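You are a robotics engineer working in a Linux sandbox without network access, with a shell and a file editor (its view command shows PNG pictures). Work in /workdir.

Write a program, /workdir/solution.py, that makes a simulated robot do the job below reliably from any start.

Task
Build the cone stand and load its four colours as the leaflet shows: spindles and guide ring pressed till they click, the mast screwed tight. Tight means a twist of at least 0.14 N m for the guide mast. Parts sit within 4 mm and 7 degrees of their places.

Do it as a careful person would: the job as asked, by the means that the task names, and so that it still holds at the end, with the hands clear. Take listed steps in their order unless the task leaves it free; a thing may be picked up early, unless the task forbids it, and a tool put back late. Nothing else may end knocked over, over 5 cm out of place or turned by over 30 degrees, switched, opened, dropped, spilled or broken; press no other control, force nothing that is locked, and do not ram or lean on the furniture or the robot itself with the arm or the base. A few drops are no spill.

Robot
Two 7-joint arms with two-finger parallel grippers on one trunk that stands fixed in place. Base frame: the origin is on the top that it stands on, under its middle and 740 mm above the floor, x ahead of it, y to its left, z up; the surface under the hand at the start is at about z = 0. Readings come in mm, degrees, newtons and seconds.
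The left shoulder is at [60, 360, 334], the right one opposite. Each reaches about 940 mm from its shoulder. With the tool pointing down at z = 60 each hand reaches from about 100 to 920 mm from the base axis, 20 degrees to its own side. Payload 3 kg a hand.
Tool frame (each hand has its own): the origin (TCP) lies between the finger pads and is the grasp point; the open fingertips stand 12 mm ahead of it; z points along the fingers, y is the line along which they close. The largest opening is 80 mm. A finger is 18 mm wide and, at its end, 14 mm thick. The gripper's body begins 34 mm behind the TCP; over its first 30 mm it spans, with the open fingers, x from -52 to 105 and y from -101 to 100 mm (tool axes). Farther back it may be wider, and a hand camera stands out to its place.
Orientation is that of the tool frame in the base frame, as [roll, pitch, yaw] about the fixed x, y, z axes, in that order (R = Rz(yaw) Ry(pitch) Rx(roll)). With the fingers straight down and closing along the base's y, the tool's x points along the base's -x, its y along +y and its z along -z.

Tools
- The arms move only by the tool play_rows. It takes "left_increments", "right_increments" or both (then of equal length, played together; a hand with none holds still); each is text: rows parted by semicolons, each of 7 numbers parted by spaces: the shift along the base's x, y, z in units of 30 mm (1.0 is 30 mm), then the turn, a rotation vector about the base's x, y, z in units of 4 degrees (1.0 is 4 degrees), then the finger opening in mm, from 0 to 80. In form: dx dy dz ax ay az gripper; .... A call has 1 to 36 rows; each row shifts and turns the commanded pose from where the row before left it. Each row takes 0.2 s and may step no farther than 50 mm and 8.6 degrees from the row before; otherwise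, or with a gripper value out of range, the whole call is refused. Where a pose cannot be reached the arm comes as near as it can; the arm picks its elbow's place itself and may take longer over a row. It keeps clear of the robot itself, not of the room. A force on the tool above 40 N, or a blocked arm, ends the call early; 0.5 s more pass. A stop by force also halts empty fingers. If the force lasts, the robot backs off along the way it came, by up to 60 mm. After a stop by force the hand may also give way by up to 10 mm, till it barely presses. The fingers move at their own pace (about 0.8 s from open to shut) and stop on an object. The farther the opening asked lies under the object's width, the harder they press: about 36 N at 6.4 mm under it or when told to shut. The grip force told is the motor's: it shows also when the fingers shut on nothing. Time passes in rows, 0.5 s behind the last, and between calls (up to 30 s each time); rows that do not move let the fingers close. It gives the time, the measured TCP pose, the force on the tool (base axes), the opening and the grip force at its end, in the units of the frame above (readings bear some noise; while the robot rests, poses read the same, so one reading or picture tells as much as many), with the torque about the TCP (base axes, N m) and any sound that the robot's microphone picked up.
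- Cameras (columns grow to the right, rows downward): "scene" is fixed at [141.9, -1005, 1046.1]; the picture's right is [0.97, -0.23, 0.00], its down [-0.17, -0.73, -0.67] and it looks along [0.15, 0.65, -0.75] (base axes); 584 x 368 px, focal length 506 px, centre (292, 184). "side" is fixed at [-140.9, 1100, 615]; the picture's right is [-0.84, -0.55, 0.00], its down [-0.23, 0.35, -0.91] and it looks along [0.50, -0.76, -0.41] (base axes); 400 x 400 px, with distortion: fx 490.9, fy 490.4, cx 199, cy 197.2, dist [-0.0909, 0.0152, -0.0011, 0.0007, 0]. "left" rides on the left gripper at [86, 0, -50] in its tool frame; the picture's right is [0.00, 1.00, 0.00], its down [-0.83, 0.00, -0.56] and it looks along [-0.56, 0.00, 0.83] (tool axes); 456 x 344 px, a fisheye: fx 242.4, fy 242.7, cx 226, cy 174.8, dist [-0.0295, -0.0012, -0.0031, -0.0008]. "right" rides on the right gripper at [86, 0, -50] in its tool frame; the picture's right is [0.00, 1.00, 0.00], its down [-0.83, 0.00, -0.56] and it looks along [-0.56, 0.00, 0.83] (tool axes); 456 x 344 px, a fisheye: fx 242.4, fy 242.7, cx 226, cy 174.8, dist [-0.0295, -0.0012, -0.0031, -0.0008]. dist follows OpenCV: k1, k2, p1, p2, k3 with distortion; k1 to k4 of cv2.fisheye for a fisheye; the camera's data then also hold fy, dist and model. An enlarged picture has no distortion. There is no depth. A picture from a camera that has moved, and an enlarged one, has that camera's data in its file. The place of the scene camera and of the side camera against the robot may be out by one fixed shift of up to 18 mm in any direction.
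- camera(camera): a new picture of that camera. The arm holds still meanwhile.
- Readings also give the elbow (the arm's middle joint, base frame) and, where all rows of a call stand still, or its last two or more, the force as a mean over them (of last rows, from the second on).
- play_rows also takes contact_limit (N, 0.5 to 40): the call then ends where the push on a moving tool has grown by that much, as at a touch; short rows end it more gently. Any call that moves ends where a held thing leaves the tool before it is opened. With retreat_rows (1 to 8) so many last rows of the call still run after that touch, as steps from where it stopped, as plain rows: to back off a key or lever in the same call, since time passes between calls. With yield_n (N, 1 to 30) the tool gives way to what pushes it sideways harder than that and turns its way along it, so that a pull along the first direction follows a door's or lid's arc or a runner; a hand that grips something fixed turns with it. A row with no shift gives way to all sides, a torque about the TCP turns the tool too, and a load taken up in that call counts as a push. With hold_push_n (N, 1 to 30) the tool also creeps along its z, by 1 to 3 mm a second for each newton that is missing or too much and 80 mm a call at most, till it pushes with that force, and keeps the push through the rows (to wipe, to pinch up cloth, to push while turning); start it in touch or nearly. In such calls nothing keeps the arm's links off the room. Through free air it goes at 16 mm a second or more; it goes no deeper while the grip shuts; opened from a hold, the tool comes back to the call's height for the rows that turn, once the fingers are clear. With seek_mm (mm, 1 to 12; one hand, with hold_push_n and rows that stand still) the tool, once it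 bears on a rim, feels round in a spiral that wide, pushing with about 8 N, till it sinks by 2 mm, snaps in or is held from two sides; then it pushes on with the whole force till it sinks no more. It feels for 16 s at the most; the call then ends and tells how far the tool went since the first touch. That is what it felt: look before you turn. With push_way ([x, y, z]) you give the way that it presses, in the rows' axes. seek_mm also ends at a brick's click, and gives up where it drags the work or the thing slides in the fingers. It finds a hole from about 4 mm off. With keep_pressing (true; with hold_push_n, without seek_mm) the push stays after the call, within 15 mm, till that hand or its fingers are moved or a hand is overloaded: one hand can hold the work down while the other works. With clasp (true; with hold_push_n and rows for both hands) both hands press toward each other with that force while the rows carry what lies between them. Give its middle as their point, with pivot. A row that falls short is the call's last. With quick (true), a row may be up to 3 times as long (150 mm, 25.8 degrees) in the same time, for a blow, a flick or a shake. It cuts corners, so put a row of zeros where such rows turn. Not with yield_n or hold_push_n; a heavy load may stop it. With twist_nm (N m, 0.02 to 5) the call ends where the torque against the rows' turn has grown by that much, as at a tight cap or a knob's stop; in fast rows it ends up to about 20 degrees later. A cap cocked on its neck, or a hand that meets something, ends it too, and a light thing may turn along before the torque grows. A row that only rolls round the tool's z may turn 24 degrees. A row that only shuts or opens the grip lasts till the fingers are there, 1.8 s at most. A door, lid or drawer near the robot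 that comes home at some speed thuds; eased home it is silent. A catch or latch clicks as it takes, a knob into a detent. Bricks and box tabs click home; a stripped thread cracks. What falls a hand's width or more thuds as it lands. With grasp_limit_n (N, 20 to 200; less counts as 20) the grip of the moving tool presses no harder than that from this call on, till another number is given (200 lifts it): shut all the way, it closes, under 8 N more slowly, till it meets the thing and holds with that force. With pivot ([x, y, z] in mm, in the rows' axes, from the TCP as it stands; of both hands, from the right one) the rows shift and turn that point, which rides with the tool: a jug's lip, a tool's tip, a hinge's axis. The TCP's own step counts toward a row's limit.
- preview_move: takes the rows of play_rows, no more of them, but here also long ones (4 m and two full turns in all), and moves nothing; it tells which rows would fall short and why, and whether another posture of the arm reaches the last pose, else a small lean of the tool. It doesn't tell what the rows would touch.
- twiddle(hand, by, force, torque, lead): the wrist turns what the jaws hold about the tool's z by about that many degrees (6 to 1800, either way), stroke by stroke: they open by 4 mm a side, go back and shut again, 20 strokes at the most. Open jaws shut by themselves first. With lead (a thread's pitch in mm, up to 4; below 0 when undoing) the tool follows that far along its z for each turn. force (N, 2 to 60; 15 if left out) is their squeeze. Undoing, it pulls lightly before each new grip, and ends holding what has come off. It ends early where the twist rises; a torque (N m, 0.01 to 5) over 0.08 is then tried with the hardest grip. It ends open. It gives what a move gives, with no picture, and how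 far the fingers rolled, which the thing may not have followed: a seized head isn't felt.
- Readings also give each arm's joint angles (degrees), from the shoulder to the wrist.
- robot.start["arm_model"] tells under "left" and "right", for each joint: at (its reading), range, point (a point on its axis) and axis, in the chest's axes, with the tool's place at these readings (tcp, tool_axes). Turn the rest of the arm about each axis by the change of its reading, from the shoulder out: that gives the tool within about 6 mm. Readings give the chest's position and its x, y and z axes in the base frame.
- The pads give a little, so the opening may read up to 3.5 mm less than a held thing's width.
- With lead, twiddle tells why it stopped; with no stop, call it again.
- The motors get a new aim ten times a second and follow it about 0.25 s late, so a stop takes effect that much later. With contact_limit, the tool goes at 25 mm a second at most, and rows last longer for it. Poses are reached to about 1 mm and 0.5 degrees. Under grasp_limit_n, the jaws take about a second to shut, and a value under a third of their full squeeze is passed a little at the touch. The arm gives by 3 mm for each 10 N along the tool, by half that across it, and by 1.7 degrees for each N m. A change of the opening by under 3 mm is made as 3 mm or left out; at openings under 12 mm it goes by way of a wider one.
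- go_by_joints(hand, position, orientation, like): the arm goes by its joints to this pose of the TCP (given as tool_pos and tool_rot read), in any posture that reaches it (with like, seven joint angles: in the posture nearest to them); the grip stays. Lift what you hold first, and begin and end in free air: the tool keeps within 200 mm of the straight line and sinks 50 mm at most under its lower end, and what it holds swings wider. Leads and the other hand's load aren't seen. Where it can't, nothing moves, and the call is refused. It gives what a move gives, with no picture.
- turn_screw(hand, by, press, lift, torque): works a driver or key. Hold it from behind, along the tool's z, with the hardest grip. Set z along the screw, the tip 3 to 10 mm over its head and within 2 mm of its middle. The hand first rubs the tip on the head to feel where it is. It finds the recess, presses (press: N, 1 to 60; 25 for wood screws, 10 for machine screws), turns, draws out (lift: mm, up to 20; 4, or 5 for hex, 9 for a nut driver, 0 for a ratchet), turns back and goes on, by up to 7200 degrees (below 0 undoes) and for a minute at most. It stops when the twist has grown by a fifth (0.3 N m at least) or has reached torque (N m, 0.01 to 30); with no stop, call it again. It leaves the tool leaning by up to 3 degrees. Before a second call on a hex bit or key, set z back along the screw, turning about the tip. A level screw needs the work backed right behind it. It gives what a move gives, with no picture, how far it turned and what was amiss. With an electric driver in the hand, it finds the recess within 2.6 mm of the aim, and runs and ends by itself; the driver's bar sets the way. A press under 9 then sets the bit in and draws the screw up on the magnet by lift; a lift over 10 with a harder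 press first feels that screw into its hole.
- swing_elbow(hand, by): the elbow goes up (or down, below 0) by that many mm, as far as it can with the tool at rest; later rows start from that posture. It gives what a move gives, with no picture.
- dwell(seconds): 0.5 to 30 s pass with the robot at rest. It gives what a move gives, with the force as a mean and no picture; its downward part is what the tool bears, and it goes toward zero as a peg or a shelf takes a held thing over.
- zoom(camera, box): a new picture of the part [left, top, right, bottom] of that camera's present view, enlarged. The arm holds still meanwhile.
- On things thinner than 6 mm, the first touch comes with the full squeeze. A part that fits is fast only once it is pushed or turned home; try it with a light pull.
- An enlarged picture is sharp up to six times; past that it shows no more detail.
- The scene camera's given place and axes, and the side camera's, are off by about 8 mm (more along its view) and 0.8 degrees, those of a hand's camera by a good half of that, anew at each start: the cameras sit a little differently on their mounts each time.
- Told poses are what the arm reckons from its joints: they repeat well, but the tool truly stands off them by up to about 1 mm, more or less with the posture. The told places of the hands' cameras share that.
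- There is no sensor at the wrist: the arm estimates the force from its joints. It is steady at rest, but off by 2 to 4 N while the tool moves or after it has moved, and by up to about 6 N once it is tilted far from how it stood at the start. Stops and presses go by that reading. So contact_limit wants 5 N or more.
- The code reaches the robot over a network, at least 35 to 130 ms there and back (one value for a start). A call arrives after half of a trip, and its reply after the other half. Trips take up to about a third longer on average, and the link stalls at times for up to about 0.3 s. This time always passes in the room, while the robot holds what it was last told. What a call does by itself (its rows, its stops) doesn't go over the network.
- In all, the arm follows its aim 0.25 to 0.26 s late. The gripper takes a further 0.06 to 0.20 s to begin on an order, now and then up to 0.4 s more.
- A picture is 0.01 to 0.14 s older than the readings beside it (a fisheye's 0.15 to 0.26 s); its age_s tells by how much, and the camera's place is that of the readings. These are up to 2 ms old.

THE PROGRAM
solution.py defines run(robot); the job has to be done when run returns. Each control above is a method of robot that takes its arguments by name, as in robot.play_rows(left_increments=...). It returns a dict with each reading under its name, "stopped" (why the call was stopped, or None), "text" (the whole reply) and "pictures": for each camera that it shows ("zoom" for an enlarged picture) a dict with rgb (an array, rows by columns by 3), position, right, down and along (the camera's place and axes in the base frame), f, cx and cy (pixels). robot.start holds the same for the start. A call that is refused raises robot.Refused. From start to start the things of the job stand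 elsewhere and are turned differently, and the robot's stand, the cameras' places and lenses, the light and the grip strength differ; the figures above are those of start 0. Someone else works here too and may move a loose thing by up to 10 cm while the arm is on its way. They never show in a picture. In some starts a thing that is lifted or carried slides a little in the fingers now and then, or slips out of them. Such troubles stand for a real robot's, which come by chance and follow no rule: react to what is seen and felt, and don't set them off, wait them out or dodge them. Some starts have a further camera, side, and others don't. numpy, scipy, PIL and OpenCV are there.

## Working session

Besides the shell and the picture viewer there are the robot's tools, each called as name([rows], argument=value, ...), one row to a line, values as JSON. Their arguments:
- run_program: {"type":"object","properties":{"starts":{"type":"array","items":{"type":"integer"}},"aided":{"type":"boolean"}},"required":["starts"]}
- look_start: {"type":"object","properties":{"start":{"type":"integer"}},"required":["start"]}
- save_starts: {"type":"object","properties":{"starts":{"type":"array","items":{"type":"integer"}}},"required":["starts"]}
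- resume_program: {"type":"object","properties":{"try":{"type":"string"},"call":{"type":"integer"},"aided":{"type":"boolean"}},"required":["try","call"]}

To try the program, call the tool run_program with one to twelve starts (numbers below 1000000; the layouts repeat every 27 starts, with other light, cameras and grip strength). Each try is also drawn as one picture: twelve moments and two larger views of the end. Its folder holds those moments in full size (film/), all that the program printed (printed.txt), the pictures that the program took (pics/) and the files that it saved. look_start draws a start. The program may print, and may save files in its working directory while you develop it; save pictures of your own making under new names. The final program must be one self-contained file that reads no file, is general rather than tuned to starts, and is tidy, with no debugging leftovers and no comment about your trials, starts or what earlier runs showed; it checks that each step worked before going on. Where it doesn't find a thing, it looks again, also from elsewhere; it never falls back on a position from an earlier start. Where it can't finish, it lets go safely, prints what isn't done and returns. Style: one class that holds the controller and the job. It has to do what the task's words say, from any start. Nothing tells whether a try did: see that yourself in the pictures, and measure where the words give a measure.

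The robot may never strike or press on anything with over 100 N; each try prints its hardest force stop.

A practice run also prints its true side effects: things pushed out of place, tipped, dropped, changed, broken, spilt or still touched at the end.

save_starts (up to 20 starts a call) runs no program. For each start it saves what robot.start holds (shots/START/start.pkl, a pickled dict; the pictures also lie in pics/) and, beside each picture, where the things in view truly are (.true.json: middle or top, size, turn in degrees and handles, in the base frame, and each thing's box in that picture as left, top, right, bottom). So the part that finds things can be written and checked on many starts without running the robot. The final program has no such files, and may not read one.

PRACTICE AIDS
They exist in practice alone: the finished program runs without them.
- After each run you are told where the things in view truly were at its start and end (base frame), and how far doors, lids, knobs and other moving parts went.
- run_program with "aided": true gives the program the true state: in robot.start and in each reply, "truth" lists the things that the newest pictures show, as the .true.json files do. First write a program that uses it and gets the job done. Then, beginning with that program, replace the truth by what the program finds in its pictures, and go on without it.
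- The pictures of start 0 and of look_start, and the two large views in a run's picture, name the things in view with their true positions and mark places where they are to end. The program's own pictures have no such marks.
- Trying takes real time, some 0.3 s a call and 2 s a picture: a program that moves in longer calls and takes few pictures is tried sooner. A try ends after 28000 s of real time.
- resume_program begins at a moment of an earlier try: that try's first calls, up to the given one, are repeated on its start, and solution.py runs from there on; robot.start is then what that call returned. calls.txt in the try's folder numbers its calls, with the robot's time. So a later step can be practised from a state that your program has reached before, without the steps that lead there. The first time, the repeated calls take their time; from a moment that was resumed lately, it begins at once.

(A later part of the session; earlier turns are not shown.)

```bash
cd /workdir; wc src/*.py; awk 'length>120' src/*.py; cat src/00_head.py src/10_arm.py
```

```text
   175   1421   9719 src/00_head.py
   272   1684  14504 src/10_arm.py
   231   1316  12093 src/20_move.py
   313   2202  18862 src/30_see.py
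   409   2786  24746 src/40_find.py
   292   2371  19061 src/50_plan.py
   415   2399  21958 src/60_job.py
  2107  14179 120943 total
"""Builds the cone stand of the leaflet: mast, spindles, felt pads, cones, guide ring.

Lengths are in mm, angles in degrees. A hand pose is [x, y, z, heading, lean]: the heading is the
bearing of the hand's camera side, and a lean above 0 swings the fingers toward that side.
A slab (table, base plate, pin block, leaflet) lies at [x, y, yaw].
"""
import contextlib
import copy
import itertools
from types import SimpleNamespace

import cv2
import numpy as np
from scipy.optimize import least_squares
from scipy.spatial.transform import Rotation

HANDS = ("right", "left")
UP, STRAIGHT_UP = np.array([0.0, 0.0, 1.0]), np.array([0.0, 0.0, 1.0, 0.0, 0.0])

# The part of the table that is searched (x and y ranges), and a point on the shelf's edge over it.
TABLE, SHELF = ((-60.0, 820.0), (-680.0, 680.0)), np.array([720.0, 0.0, 500.0])

# The base plate and the block that holds the loose pins; the plate's x points away from its front.
CORNERS = ((50.0, 50.0), (50.0, -50.0), (-50.0, 50.0), (-50.0, -50.0))
SLABS = {
    "plate": dict(half=(95.0, 95.0), top=15.0, holes=((0.0, 0.0), *CORNERS)),
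    "block": dict(half=(125.0, 30.0), top=20.0, holes=tuple((x, 0.0) for x in (-100.0, -50.0, 0.0, 50.0, 100.0)))}
HOLE_RADIUS = 4.2

# The leaflet, and its panel that shows the loaded stand from above.
SHEET_WIDTH, SHEET_LENGTH, SHEET_SLANT = 420.0, 297.0, 27.5
PANEL_MIDDLE, PANEL_HALF, PANEL_SCALE = np.array([151.0, 67.0]), 45.5, 0.48

# The round parts. Heights are taken along a part's axis from its foot.
#   outline, rims, skin: (radius, height) of its shape, of the circles that show, and of circles on its colour
#   patch: radius or half sides of its coloured patch; sure: the fit that tells it; frame: the radius of a close look
#   grips: heights to hold it at, the first for when it stands; opening, squeeze: the fingers round it and on it
#   entry, home: where its foot meets its seat on the stand and where it ends
#   tilts: how it may come to rest; lying: the height of its foot and its tilt when it lies on its side
ANY_TILT = (0, 20, 40, 55, 68, 80, 90, 98, 110)
PARTS = {
    "mast": dict(
        outline=[(3.9, 0), (3.9, 11), (9, 11), (9, 14), (5, 14), (5, 137), (12, 137), (12, 161), (4, 161), (4, 170.5),
                 (3, 172)],
        rims=[(9, 14), (12, 137), (12, 161), (4, 161), (3, 172)], skin=[(12, 143), (12, 155)],
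        patch=12, sure=0.5, frame=100, grips=(148, 118, 85), opening=46, squeeze=0, entry=15, home=4,
        tilts=(0, 40, 55, 68, 76, 83, 89, 95, 102), lying=(8.8, 88.7)),
    "spindle": dict(
        outline=[(3.9, 0), (3.9, 10), (8.5, 10), (8.5, 11.5), (7, 13), (7, 75), (4, 84)],
        rims=[(8.5, 10), (4, 84)], skin=[(7, 25), (7, 45), (7, 65)],
        patch=(37, 7), sure=0.45, frame=52, grips=(56, 66, 42, 24), opening=36, squeeze=0, entry=15, home=5,
        tilts=ANY_TILT, lying=(8.7, 91.3)),
    "pad": dict(
        outline=[(28, 0), (28, 9)], rims=[(28, 0), (28, 9), (9, 9)], skin=[(14, 9), (23, 9)],
        patch=27, sure=0.6, frame=48, grips=(4.5,), opening=74, squeeze=52.5, entry=89, home=15,
        tilts=(0, 15, 30, 45), lying=None),
    "cone": dict(
        outline=[(28, 0), (28, 3), (21, 4), (21, 12), (26.3, 12), (19, 88), (12, 92), (12, 100)],
        rims=[(28, 3), (26.3, 12), (19, 88), (12, 92), (12, 100), (8, 100)], skin=[(24.5, 30), (22.5, 50), (20.5, 72)],
        patch=24, sure=0.58, frame=72, grips=(76, 55, 32), opening=66, squeeze=0, entry=89, home=24,
        tilts=ANY_TILT, lying=(27.9, 95.9)),
    "ring": dict(
        outline=[(11, 0), (11, 24), (9.5, 26)], rims=[(11, 0), (11, 24), (9.5, 26)], skin=[(11, 20), (6, 26)],
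        patch=12, sure=0.42, frame=85, grips=(17,), opening=44, squeeze=0, entry=176, home=165,
        tilts=(0, 10, 20, 32, 45, 60), lying=None)}
PIN_IN_BLOCK = {"mast": 9.0, "spindle": 10.0}  # the height of a pin's foot while it stands in the block
HOOP_RADIUS, HOOP_HEIGHT, HOOP_WIRE, EYE_CIRCLE, EYE_TOP = 68.2, 2.7, 2.0, 65.0, 6.5  # the guide ring's wire parts
PAD_RELEASE, PAD_GRIP = 60.0, 0.6  # the hand's height as it frees a pad on its spindle; the least force (N) on felt
DAB_STEP, DAB_COUNT = 1.6, 37  # the spacing and the number of the touches that feel for a hole
END_ON_LEAN = 18.0  # past this lean the camera looks along a held pin and cannot tell how low it hangs
FACE_ON_LEAN = -30.0  # under this lean the camera faces a held pin and cannot tell a swing from a slide
PUSH_OPENING, HOOK_OPENING = 4.0, 80.0  # the opening of fingers that push a part, and with one in a pad's hole
PUSH_HOVER = 110.0  # the height from which a hand comes down to a push
HOOK_HEIGHT, HOOK_DABS = 5.0, (0, 2.5, -2.5, 5, -5)  # how low that finger dips, and how far aside it feels for the hole
HOOK_LEANS = (36, 44, 50, 57, 63)
MAST_TWIST, MAST_PITCH = 0.3, 1.25  # N m, and mm a turn

# Colours beside the white table: hue, its slack, and the ramps (0, 1, 1, 0) of saturation and brightness.
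VIVID, ANY = (0.25, 0.45, 2, 3), (0.1, 0.2, 20, 30)
TINTS = {
    "red": (357, 16, VIVID, ANY), "yellow": (46, 16, VIVID, ANY), "green": (130, 36, VIVID, ANY),
    "blue": (224, 22, VIVID, ANY), "orange": (21, 16, (0.4, 0.55, 2, 3), ANY),
    "teal": (190, 34, (0.08, 0.17, 0.5, 0.6), (0.05, 0.1, 0.62, 0.8)),
    "brown": (22, 24, (0.12, 0.25, 0.6, 0.7), (0.05, 0.1, 0.55, 0.7)),
    "felt": (0, 400, (-2, -1, 0.13, 0.2), (0.1, 0.18, 0.6, 1.05)),
    "black": (0, 400, (-2, -1, 0.17, 0.27), (-2, -1, 0.3, 0.5))}
COLOURS = ("red", "yellow", "green", "blue")
GOOD_FIT, MOVED_AT_MOST = 0.5, 130.0
FALLEN_HEIGHTS = (*range(8, 60, 8), *range(64, 200, 14))

# Where the hands look from: the survey (x, aside, z, lean), the calibration (wrist roll, lean), a search (x, y).
SURVEY_STATIONS = ((380, 240, 340, 20), (400, 330, 380, 25), (400, 170, 360, 5), (330, 400, 360, 30))
CALIBRATION_TURNS = ((0, 25), (70, 0), (-20, -18), (-100, 25), (-170, 0))
SEARCH_STATIONS = ((360, 0), (360, -260), (360, 260), (190, 0), (290, -410), (290, 410), (400, -520), (400, 520),
                   (580, -400), (580, 300), (90, -140), (90, 140), (130, -570), (130, 570))
SEARCH_STANCES = (*itertools.product((200, 250, 300, 350), (25, 10, 0, 38)), (200, -15), (200, -30))  # height, lean

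# The hand as boxes in the tool frame (low corner, high corner), without the fingers.
HAND_BOXES = np.array([
    [[-21, -102, -100], [21, 102, -34]],
    [[-52, -19, -84], [-20, 19, -42]],
    [[72, -18, -86], [110, 18, -44]],
    [[20, -6, -98], [85, 6, -62]],
    [[-24, -95, -160], [24, 95, -100]]], float)
PINCH = np.array([0.0, 0.0, 3.5])  # the middle of the finger pads
HEEL = np.array([-52.0, 0.0, -42.0])  # the hand's lowest point when it leans far
BASE_LEEWAY = 14.0  # how much nearer than the hand's body its fingers and its load may come to the arm's base
CARRY_FLOOR, SLAB_FLOOR = 120.0, 25.0  # how low a load may hang over the table, and from slab to slab
SLIDE_ROOM = 18.0  # how far a load may slide in the fingers without touching anything
DETOUR = 150.0  # the cost of a way that needs a second grip
MAX_ROWS, MAX_ATTEMPTS = 36, 24


class ConeStand:
    """The controller of both arms and their cameras, and the job itself."""

    class Trouble(Exception):
        """A step did not work out; it may be tried again."""

    class Stuck(Exception):
        """The job cannot go on."""

    def __init__(self, robot):
        self.robot = robot
        self.state = dict(robot.start)
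        self.settled = True
        self.arms = {hand: self.describe_arm(hand) for hand in HANDS}
        self.slabs = {"table": np.zeros(3), "plate": None, "block": None, "sheet": None}
        self.things = ([self.new_thing("mast", "guide mast", "black")]
                       + [self.new_thing("spindle", "spindle", "black") for _ in CORNERS]
                       + [self.new_thing("pad", "felt pad", "felt") for _ in CORNERS]
                       + [self.new_thing("cone", colour + " cone", colour) for colour in COLOURS]
                       + [self.new_thing("ring", "guide ring", "orange")])
        self.colour_plan, self.overviews = None, []

    @staticmethod
    def new_thing(kind, name, tint):
        """A part: where it is (foot, axis, a spoke's way), the place that it is in, and the one it is meant for."""
        return SimpleNamespace(kind=kind, name=name, tint=tint, foot=None, axis=UP, spoke=np.array([1.0, 0, 0]),
                               place=None, goal=None, lost_at=None, hemmed_in=False, fast=False, done=False,
                               tried=[], pushed_at=[])

    @staticmethod
    def new_place(slab, point, entry, home, tilt=0.0):
        """A place for a part: a point on a slab, the heights of the foot as it enters and as it rests, its tilt."""
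        return SimpleNamespace(slab=slab, point=tuple(point), entry=entry, home=home, tilt=tilt)

    # ------------------------------------------------------------------ small geometry

    @staticmethod
    def wrap(angle, period=360.0):
        return (angle + period / 2) % period - period / 2

    @staticmethod
    def unit(vector):
        return vector / np.maximum(np.linalg.norm(vector, axis=-1, keepdims=True), 1e-9)

    @staticmethod
    def bearing(vector):
        return float(np.degrees(np.arctan2(vector[1], vector[0])))

    @staticmethod
    def yawed(angle):
        c, s = np.cos(np.radians(angle)), np.sin(np.radians(angle))
        return np.array([[c, -s, 0], [s, c, 0], [0, 0, 1]])

    def axes(self, pose):
        """The tool's axes (columns) at a hand pose."""
        c, s = np.cos(np.radians(pose[4])), np.sin(np.radians(pose[4]))
        return self.yawed(pose[3]) @ np.array([[c, 0, s], [0, -1, 0], [s, 0, -c]])

    @staticmethod
    def raised(pose, by):
        return pose + by * STRAIGHT_UP

    def frame_along(self, axis):
        first = self.unit(np.cross([0, 1, 0] if abs(axis[1]) < 0.8 else [1, 0, 0], axis))
        return np.array([first, np.cross(axis, first), axis]).T

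    @staticmethod
    def tilt(axis):
        return float(np.degrees(np.arccos(np.clip(axis[2], -1, 1))))

    @staticmethod
    def apart(first, second):
        """The level distance between two points."""
        return float(np.hypot(first[0] - second[0], first[1] - second[1]))

    @staticmethod
    def among(thing, things):
        return any(thing is one for one in things)

    def on(self, slab, point, height):
        """A point given in a slab's frame."""
        return np.array([slab[0], slab[1], height]) + self.yawed(slab[2])[:, :2] @ np.asarray(point, float)

    def at(self, place, height):
        return self.on(self.slabs[place.slab], place.point, height)

    def on_sheet(self, sheet, right, up):
        """A point of the leaflet, given from the middle of its lower edge."""
        slant = np.radians(SHEET_SLANT)
        return self.on(sheet, (up * np.sin(slant), -right), up * np.cos(slant))

    # ------------------------------------------------------------------ readings and kinematics

    def call(self, name, **arguments):
        try:
            reply = getattr(self.robot, name)(**arguments)
        except self.robot.Refused as refusal:
            raise self.Trouble("%s was refused: %s" % (name, refusal)) from None
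        self.state.update({key: value for key, value in reply.items() if key != "pictures"})
        self.settled = name in ("camera", "zoom", "dwell")
        return reply

    def measured(self, hand):
        """The tool's place and axes as read."""
        turn = Rotation.from_euler("xyz", self.state[hand + "_tool_rot"], degrees=True)
        return np.array(self.state[hand + "_tool_pos"], float), turn.as_matrix()

    def pose(self, hand):
        place, turn = self.measured(hand)
        heading = self.bearing(turn[:, 1]) + 90
        lean = np.degrees(np.arctan2(turn[2, 0], -turn[2, 2]))
        return np.array([*place, heading, lean])

    def joints(self, hand):
        return np.array(self.state[hand + "_joint angles"], float)

    def describe_arm(self, hand):
        model, chest = self.state["arm_model"][hand], np.array(self.state["chest position"])
        axis = self.unit(np.array(model["axis"], float))
        cross = np.array([np.cross(np.eye(3), a) for a in axis])
        place, turn = self.measured(hand)
        picture = self.state["pictures"][hand]
        view = np.array([picture["right"], picture["down"], picture["along"]]).T
        return SimpleNamespace(
            at=np.array(model["at"]), limits=np.array(model["range"]), point=np.array(model["point"]) + chest,
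            axis=axis, cross=cross, cross2=cross @ cross, tcp=np.array(model["tcp"]) + chest,
            tool=Rotation.from_matrix(np.array(model["tool_axes"]).T).as_matrix(), side=np.sign(axis[0, 2]),
            foot=(np.array(model["point"][0]) + chest) * [1, 1, 0], aim=(place, turn), opening=80.0,
            held=None, facing=None, lens=picture, mount=(turn.T @ (picture["position"] - place), turn.T @ view),
            camera_error=np.zeros(6), white=None, exposure=1.0)

    def forward(self, hand, angles):
        """The tool's place and axes, and a point and the direction of each joint's axis."""
        arm = self.arms[hand]
        change = np.radians(angles - arm.at)[:, None, None]
        turns = np.eye(3) + np.sin(change) * arm.cross + (1 - np.cos(change)) * arm.cross2
        turn, shift, points, axes = np.eye(3), np.zeros(3), [], []
        for point, axis, step in zip(arm.point, arm.axis, turns):
            points.append(turn @ point + shift)
            axes.append(turn @ axis)
            turn = turn @ step
            shift = points[-1] - turn @ point
        return turn @ arm.tcp + shift, turn @ arm.tool, np.array(points), np.array(axes)

    def wrist_roll(self, hand, pose):
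        """The last joint's angle at a pose, with the arm in an upright plane."""
        arm = self.arms[hand]
        middle = arm.limits[6].mean()
        return middle + self.wrap(arm.side * (self.bearing(pose[:3] - arm.foot) + 180 - pose[3]) - middle)

    def joint_room(self, hand, angles):
        limits = self.arms[hand].limits
        return np.minimum(angles - limits[:, 0], limits[:, 1] - angles)

    def strain(self, hand, angles):
        """What speaks against a posture: joints near their ends, a straight elbow or a straight wrist."""
        room = self.joint_room(hand, angles)
        return (np.sum(np.maximum(15 - room, 0) + 5 * np.maximum(8 - room, 0) ** 2)
                + max(0, 55 - angles[3]) / 2 + 2 * max(0, 18 - angles[5]) + abs(angles[6]) / 40)

    def solve(self, hand, pose, seed=None):
        """Joint angles for a pose, near the seed or else with the elbow up; None if there are none."""
        arm, goal = self.arms[hand], self.axes(pose)
        freedom = np.ones(7)
        if seed is None:
            reach = self.apart(pose, arm.foot)
            seed = [arm.side * self.bearing(pose[:3] - arm.foot), reach / 14 - 15, 0, 215 - reach / 5.5, 0, 45,
                    self.wrist_roll(hand, pose)]
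            freedom[2] = 0.15
        angles = np.array(seed, float)
        for _ in range(30):
            place, turn, points, axes = self.forward(hand, angles)
            error = np.r_[(pose[:3] - place) / 300, np.cross(turn.T, goal.T).sum(0) / 2]
            if np.linalg.norm(error) < 2e-3:
                return angles if self.joint_room(hand, angles).min() > 1 and angles[3] > 36 else None
            jacobian = np.vstack([np.cross(axes, place - points).T / 300, axes.T]) * freedom
            step = freedom * (jacobian.T @ np.linalg.solve(jacobian @ jacobian.T + 5e-4 * np.eye(6), error))
            angles = angles + np.degrees(step) * min(1.0, 0.4 / np.abs(step).max())
        return None

    # ------------------------------------------------------------------ clearance

    @staticmethod
    def beads(start, end, radius, gap=None):
        """Spheres (x, y, z, radius) along a line."""
        start, end = np.asarray(start, float), np.asarray(end, float)
        count = int(np.linalg.norm(end - start) / (gap or 0.8 * radius)) + 2
        return np.c_[np.linspace(start, end, count), np.full(count, radius)]

    @staticmethod
    def gap(first, second):
        """The least gap between two sets of spheres."""
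        apart = np.linalg.norm(first[:, None, :3] - second[:, :3], axis=2)
        return (apart - first[:, 3:] - second[:, 3]).min(initial=np.inf)

    @staticmethod
    def shape(kind):
        """Spheres that fill a part, in its own frame."""
        around = np.radians(np.arange(0, 360, 15))
        circle = np.c_[np.cos(around), np.sin(around)]
        if kind == "pad":
            return np.c_[23 * circle, np.full(24, 4.5), np.full(24, 5.5)]
        if kind == "ring":
            rim = np.c_[HOOP_RADIUS * circle, np.full(24, 3.0), np.full(24, 5.0)]
            return np.vstack([rim, [[0, 0, 14, 14]]])
        heights, radii = {
            "cone": ([22, 40, 58, 76, 90], [29, 25, 24, 23, 14]),
            "spindle": (range(6, 80, 6), [7.5] * 13),
            "mast": ([*range(6, 140, 7), 145, 153, 167], [6] * 20 + [13.5, 13.5, 5])}[kind]
        return np.array([[0, 0, z, r] for z, r in zip(heights, radii)], float)

    def placed(self, kind, foot, axis):
        """The spheres of a part that stands on this foot along this axis."""
        spheres = self.shape(kind)
        return np.c_[foot + spheres[:, :3] @ self.frame_along(axis).T, spheres[:, 3]]

    def column(self, hand, shoulder, across):
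        """An arm's base, with the room that the robot keeps around it, its column and its shoulder."""
        foot = self.arms[hand].foot
        return np.vstack([self.beads(foot + 20 * UP, foot + 60 * UP, 104, 40), [*(foot + 115 * UP), 92],
                          self.beads(foot + 140 * UP, shoulder, 72),
                          self.beads(shoulder - 70 * across, shoulder + 70 * across, 72)])

    def arm_spheres(self, hand, angles):
        """An arm that stands still, with the room that the robot keeps around itself."""
        place, turn, points, axes = self.forward(hand, angles)
        foot, shoulder, elbow, wrist = self.arms[hand].foot, points[1], points[3], points[5]
        return np.vstack([
            self.column(hand, shoulder, axes[1]), self.beads(foot + 20 * UP, foot + [-80, 0, 20], 86),
            self.beads(foot + 210 * UP, shoulder - 65 * axes[1], 70),
            self.beads(shoulder + 65 * axes[1], (shoulder + points[2]) / 2, 70), self.beads(shoulder, points[2], 74),
            self.beads(elbow - 60 * axes[3], elbow + 60 * axes[3], 76), self.beads(elbow, wrist, 80),
            self.beads(points[6], place, 110)])

    def trunk(self):
        return np.vstack([self.beads([0, 0, 10], [0, 0, 60], 66), self.beads([-90, 0, 108], [52, 0, 108], 46),
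                          self.beads([-3, 0, 115], [-200, 0, 1040], 36)])

    def surroundings(self, hand, without=(), other_angles=None):
        """All that the hand must keep off, as spheres: the trunk, the shelf, the other arm and the work."""
        other = self.other(hand)
        return np.vstack([
            self.trunk(), self.beads(SHELF - [0, 700, 0], SHELF + [0, 700, 0], 70),
            self.arm_spheres(other, self.joints(other) if other_angles is None else other_angles),
            self.slab_spheres(), self.standing(without)])

    def slab_spheres(self):
        groups = [np.zeros((0, 4))]
        for name, shape in SLABS.items():
            (length, width), slab = shape["half"], self.slabs[name]
            for y in np.linspace(12 - width, width - 12, int(width / 7)) if slab is not None else ():
                ends = [self.on(slab, (x, y), shape["top"] - 12) for x in (12 - length, length - 12)]
                groups.append(self.beads(*ends, 12, 14))
        return np.vstack(groups)

    def part_spheres(self, without=()):
        return np.vstack([np.zeros((0, 4))] + [self.placed(thing.kind, thing.foot, thing.axis) for thing in self.things
                                               if thing.foot is not None and not self.among(thing, without)])

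    def standing(self, without=()):
        """The spheres of the leaflet and of the parts whose places are known."""
        groups, sheet = [self.part_spheres(without)], self.slabs["sheet"]
        for up in np.arange(0, SHEET_LENGTH + 5, 20) if sheet is not None else ():
            ends = [self.on_sheet(sheet, right, up) for right in (-SHEET_WIDTH / 2, SHEET_WIDTH / 2)]
            groups.append(self.beads(*ends, 14, 20))
        return np.vstack(groups)

    def slab_tops(self, points, margin=2.0):
        """The top of the slab, grown by a margin, under each point, or 0."""
        tops = np.zeros(len(points))
        for name, shape in SLABS.items():
            slab = self.slabs[name]
            if slab is not None:
                local = ((points - slab) @ self.yawed(slab[2]))[:, :2]
                tops[np.all(np.abs(local) < np.add(shape["half"], margin), axis=1)] = shape["top"]
        return tops

    def ground(self, points):
        """The top of the highest slab under any of these points."""
        return self.slab_tops(points).max()

    @staticmethod
    def hand_boxes(opening):
        half = opening / 2
        return np.concatenate([HAND_BOXES, [
            [[-9, half, -8], [9, half + 14, 12]], [[-9, -half - 14, -8], [9, -half, 12]],
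            [[-11, half, -34], [11, half + 27, -8]], [[-11, -half - 27, -34], [11, -half, -8]]]])

    def hand_gap(self, pose, spheres, opening, leeway=0.0):
        """The least gap between the hand alone and these spheres; the fingers may have some leeway."""
        boxes, local = self.hand_boxes(opening), (spheres[:, :3] - pose[:3]) @ self.axes(pose)
        outside = np.maximum(np.maximum(boxes[:, 0] - local[:, None], local[:, None] - boxes[:, 1]), 0)
        gaps = np.linalg.norm(outside, axis=2) - spheres[:, 3:]
        gaps[:, len(HAND_BOXES):] += leeway
        return gaps.min(initial=np.inf)

    def clearance(self, hand, angles, pose, spheres, opening, load=None):
        """The least gap between the arm, with its load (spheres in the tool frame), and these spheres."""
        _, _, points, axes = self.forward(hand, angles)
        place, turn, boxes = pose[:3], self.axes(pose), self.hand_boxes(opening)
        middles, halves = boxes.mean(1), (boxes[:, 1] - boxes[:, 0]) / 2
        lowest = place[2] + middles @ turn[2] - halves @ np.abs(turn[2])
        if lowest.min() < 0.5:
            return lowest.min() - 0.5
        gaps = [lowest[:len(HAND_BOXES)].min()]
        near = spheres[np.linalg.norm(spheres[:, :3] - place, axis=1) < 260 + spheres[:, 3]]
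        column = self.column(hand, points[1], axes[1])
        gaps += [self.hand_gap(pose, near, opening), self.hand_gap(pose, column, opening, BASE_LEEWAY)]
        if load is not None:
            carried = np.c_[place + load[:, :3] @ turn.T, load[:, 3]]
            gaps += [self.gap(carried, near), self.gap(carried, column) + BASE_LEEWAY]
        elbow, wrist, sideways = points[3], points[5], axes[5]
        middle = (elbow + wrist) / 2
        links = [(place - 105 * turn[:, 2], place - 140 * turn[:, 2], 34),
                 (place - 145 * turn[:, 2], place - 215 * turn[:, 2], 47), (points[6], wrist, 52),
                 (wrist, wrist + 55 * sideways, 56), (wrist + 70 * sideways, middle + 70 * sideways, 46),
                 (middle, elbow, 64), (elbow - 55 * axes[3], elbow + 55 * axes[3], 62), (points[2], points[1], 62)]
        for start, end, radius in links:
            along = end - start
            share = np.clip((spheres[:, :3] - start) @ along / (along @ along), 0, 1)
            apart = np.linalg.norm(spheres[:, :3] - start - share[:, None] * along, axis=1)
            gaps += [(apart - spheres[:, 3]).min() - radius, min(start[2], end[2]) - radius]
        return min(gaps)

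    def sweep(self, hand, poses, angles, spheres, opening, load=None):
        """The least clearance along these poses and the joint angles at their end (None: out of reach)."""
        least = np.inf
        for pose in poses:
            angles = self.solve(hand, pose, angles)
            if angles is None:
                return -np.inf, None
            least = min(least, self.clearance(hand, angles, pose, spheres, opening, load))
        return least, angles
```

```bash
cd /workdir; cat src/20_move.py
```

```text
    # ------------------------------------------------------------------ motion

    @staticmethod
    def other(hand):
        return HANDS[1 - HANDS.index(hand)]

    def between(self, hand, start, end, shares, swing):
        """Poses on a straight leg, or on a swing round the arm's own axis that the wrist can follow."""
        shares = np.asarray(shares, float)[:, None]
        if not swing:
            return start + shares * np.r_[end[:3] - start[:3], self.wrap(end[3] - start[3]), end[4] - start[4]]
        arm = self.arms[hand]
        first, last = (np.array([self.apart(p, arm.foot), self.bearing(p[:3] - arm.foot), p[2],
                                 self.wrist_roll(hand, p), p[4]]) for p in (start, end))
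        reach, bearing, height, roll, lean = (first + shares * (last - first)).T
        outward = np.c_[np.cos(np.radians(bearing)), np.sin(np.radians(bearing))]
        return np.c_[arm.foot[:2] + reach[:, None] * outward, height, bearing + 180 - arm.side * roll, lean]

    def steps_needed(self, hand, start, end, swing, shift, turn):
        change = np.diff(self.between(hand, start, end, np.linspace(0, 1, 9), swing), axis=0)
        return 8 * max(np.linalg.norm(change[:, :3], axis=1).max() / shift,
                       np.linalg.norm(change[:, 3:], axis=1).max() / turn)

    def rows(self, hand, rows, **options):
        """Plays rows of (shift, rotation vector), minding the commanded pose."""
        arm = self.arms[hand]
        text = ";".join(" ".join("%.5f" % value for value in (*(shift / 30), *(turn / 4), arm.opening))
                        for shift, turn in rows)
        reply = self.call("play_rows", **{hand + "_increments": text}, **options)
        place, axes = arm.aim
        for shift, turn in rows:
            place, axes = place + shift, Rotation.from_rotvec(turn, degrees=True).as_matrix() @ axes
        now = self.measured(hand)
        followed = np.linalg.norm(now[0] - place) < 2 and np.abs(now[1] - axes).max() < 0.03
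        arm.aim = (place, axes) if followed and not reply["stopped"] and "hold_push_n" not in options else now
        if self.warned_of_loss(reply):
            self.check_grip(hand)
        return reply

    @staticmethod
    def warned_of_loss(reply):
        return "left the tool" in (reply["stopped"] or "")

    def rest(self, hand, count=1, **options):
        return self.rows(hand, [(np.zeros(3), np.zeros(3))] * count, **options)

    def set_opening(self, hand, opening):
        self.arms[hand].opening = float(np.clip(opening, 0, 80))
        self.rest(hand, 2)

    def leg(self, hand, goal, swing=False, speed=40.0):
        """A move through free air, which has to get there."""
        if not self.glide(hand, goal, swing, speed)["stopped"] and not self.arrived(hand, goal):
            if np.linalg.norm(self.pose(hand)[:3] - goal[:3]) < 15:
                self.glide(hand, goal)
        if not self.arrived(hand, goal):
            raise self.Trouble("the %s hand did not get to its pose" % hand)

    def glide(self, hand, goal, swing=False, speed=40.0, **options):
        """One eased move toward a pose."""
        arm, start = self.arms[hand], self.pose(hand)
        start[:3] = arm.aim[0]
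        needed = self.steps_needed(hand, start, goal, swing, speed, 7.0)
        count = int(np.ceil(needed)) + 1
        if count > 2 and "contact_limit" not in options:
            pace = np.minimum(np.minimum(np.arange(1, count + 2), np.arange(count + 1, 0, -1)) / 2.5, 1)
        else:
            pace = np.ones(count)
        poses = self.between(hand, start, goal, np.cumsum(pace) / pace.sum(), swing)
        skew = Rotation.from_matrix(arm.aim[1] @ self.axes(start).T).as_rotvec()
        place, axes = arm.aim
        rows = []
        for number, pose in enumerate(poses, 1):
            turned = Rotation.from_rotvec(skew * (1 - number / len(poses))).as_matrix() @ self.axes(pose)
            rows.append((pose[:3] - place, Rotation.from_matrix(turned @ axes.T).as_rotvec(degrees=True)))
            place, axes = pose[:3], turned
        for first in range(0, len(rows), MAX_ROWS):
            reply = self.rows(hand, rows[first:first + MAX_ROWS], **options)
            if reply["stopped"]:
                break
        if self.warned_of_loss(reply) and not self.arrived(hand, goal):
            return self.glide(hand, goal, swing, speed, **options)
        return reply

    def arrived(self, hand, goal):
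        place, axes = self.measured(hand)
        return np.linalg.norm(place - goal[:3]) < 4 and np.abs(axes - self.axes(goal)).max() < 0.05

    def stand_off(self, hand, pose, height):
        """The pose at this height, drawn away from the other arm's column and eased till it is well in reach."""
        arm, result = self.arms[hand], self.raised(pose, height - pose[2])
        outward, from_other = ((pose[:3] - self.arms[one].foot)[:2] for one in (hand, self.other(hand)))
        if height > pose[2] + 60:
            result[4] = np.clip(pose[4], -25, 22)
            away = self.unit(self.unit(from_other) - self.unit(outward))
            result[:2] += max(0, 290 - np.linalg.norm(from_other)) * away
        for _ in range(8 * (height > pose[2] + 30)):
            angles, wrist = self.solve(hand, result), result[:3] - 215 * self.axes(result)[:, 2]
            if (angles is not None and 42 < angles[3] < 168 and self.joint_room(hand, angles).min() > 4
                    and wrist[0] < SHELF[0] - 160):
                break
            result[:2] += np.clip(430 - self.apart(result, arm.foot), -20, 20) * self.unit(outward)
            result[4] *= 0.85
        return result

    def route(self, hand, start, angles, goal, spheres, load=None):
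        """The lowest clear way: its legs (pose, swing) and the joint angles at its end.

        It passes over the height of the cones, which may have been moved, unless it leads from slab to slab.
        """
        arm, lowest = self.arms[hand], CARRY_FLOOR + 90
        if load is not None:
            hang = max((load[:, 3] - load[:, :3] @ self.axes(pose)[2]).max() for pose in (start, goal))
            lowest = hang + (SLAB_FLOOR if self.slab_tops(np.array([start[:3], goal[:3]])).all() else CARRY_FLOOR)
        if self.apart(goal, start) < 15 and abs(self.wrap(goal[3] - start[3])) < 20:
            gap, end = self.sweep(hand, self.between(hand, start, goal, np.linspace(0.25, 1, 4), False), angles,
                                  spheres, arm.opening, load)
            if gap > 2:
                return [(goal, False)], end
        best = None
        for height in np.arange(max(lowest, min(start[2], goal[2])), 470, 30.0):
            if height < max(start[2], goal[2]) - 100:
                continue
            over_start = self.stand_off(hand, start, max(height, start[2]))
            over_goal = self.stand_off(hand, goal, max(height, goal[2]))
            legs = [(over_start, False), (over_goal, True), (goal, False)]
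            if np.any(over_goal[[0, 1, 4]] != goal[[0, 1, 4]]):
                legs.insert(2, (self.raised(goal, 30), False))
            if np.any(over_start[[0, 1, 4]] != start[[0, 1, 4]]):
                legs.insert(0, (self.raised(start, 30), False))
            here, end, slack, used = start, angles, np.inf, []
            for pose, swing in legs:
                needed = self.steps_needed(hand, here, pose, swing, 22.0, 10.0)
                if needed > 0.05:
                    shares = np.linspace(0, 1, int(needed) + 2)[1:]
                    gap, end = self.sweep(hand, self.between(hand, here, pose, shares, swing), end, spheres,
                                          arm.opening, load)
                    slack = min(slack, gap - 12 if swing else gap - 1)
                    used.append((pose, swing))
                    if end is None:
                        break
                here = pose
            if slack > 0:
                return used, end
            if slack > -6 and (best is None or slack > best[0]):
                best = (slack, used, end)
        return best[1:] if best else (None, None)

    def travel(self, hand, goal):
        """Takes a hand, and what it holds, to a pose by a clear way."""
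        arm = self.arms[hand]
        self.unpark(hand)
        load = self.load(arm.held)
        spheres = self.surroundings(hand)
        legs, _ = self.route(hand, self.pose(hand), self.joints(hand), goal, spheres, load)
        if legs is None and load is None:
            self.withdraw(hand)
            legs, _ = self.route(hand, self.pose(hand), self.joints(hand), goal, spheres)
        if legs is None:
            raise self.Trouble("there is no clear way for the %s hand" % hand)
        for pose, swing in legs:
            self.leg(hand, pose, swing, 42.0 if load is None else 30.0)
            if swing and load is None:
                self.straighten(hand)

    def load(self, held):
        """The spheres of what a hand holds, in its tool frame, with room for it to slide."""
        if held is None:
            return None
        return np.vstack([self.placed(held.thing.kind, held.foot - slide * held.axis, held.axis)
                          for slide in (0, SLIDE_ROOM)])

    def by_joints(self, hand, angles, place, axes):
        self.call("go_by_joints", hand=hand, position=[float(v) for v in place], like=[float(v) for v in angles],
                  orientation=Rotation.from_matrix(axes).as_euler("xyz", degrees=True).tolist())
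        self.arms[hand].aim = self.measured(hand)

    def straighten(self, hand):
        """Brings an elbow that has wandered sideways back up, in free air."""
        pose = self.raised(self.pose(hand), 15)
        angles = self.solve(hand, pose)
        if angles is None or np.abs(angles - self.joints(hand)).max() < 20:
            return
        arm = self.arms[hand]
        if self.clearance(hand, angles, pose, self.surroundings(hand), arm.opening, self.load(arm.held)) > 15:
            with contextlib.suppress(self.Trouble):
                self.by_joints(hand, angles, pose[:3], self.axes(pose))

    def home(self, hand, bearing=0.0):
        """A pose high over the table, in easy reach, at this bearing outward from the arm's axis."""
        arm = self.arms[hand]
        direction = -arm.side * bearing
        return np.array([*(arm.foot + self.yawed(direction) @ [460, 0, 370]), direction + 180, 0.0])

    def withdraw(self, hand):
        """Lifts the hand out of where it is and takes it home."""
        pose, home = self.pose(hand), self.home(hand)
        if pose[2] < 300:
            self.glide(hand, self.raised(pose, 30), contact_limit=15)
            self.glide(hand, self.stand_off(hand, pose, 300.0))
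        self.straighten(hand)
        stopped = self.glide(hand, home, swing=True)["stopped"]
        if not stopped and not self.arrived(hand, home) and self.pose(hand)[2] > 240:
            self.by_joints(hand, self.solve(hand, home), home[:3], self.axes(home))
        self.straighten(hand)

    def parked_angles(self, hand, point):
        """The idle posture: hand swung outward, the shoulder's narrow side facing the point."""
        arm = self.arms[hand]
        facing = float(np.clip(arm.side * self.bearing(point - arm.foot), -30, 70))
        if arm.facing is not None and (abs(facing - arm.facing) < 8 or self.apart(point, arm.foot) > 380):
            facing = arm.facing
        return np.array([facing, -12, -75 - facing, 112, 0, 70, 0])

    def park(self, hand, point):
        """Gets an arm out of the way of work at this point."""
        arm = self.arms[hand]
        angles = self.parked_angles(hand, point)
        if arm.facing is None:
            self.travel(hand, self.home(hand, 75))
        if arm.facing != angles[0]:
            self.by_joints(hand, angles, *self.forward(hand, angles)[:2])
            arm.facing = angles[0]

    def unpark(self, hand):
        arm = self.arms[hand]
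        if arm.facing is not None:
            pose = self.home(hand, 75)
            self.by_joints(hand, self.solve(hand, pose), pose[:3], self.axes(pose))
            arm.facing = None
```

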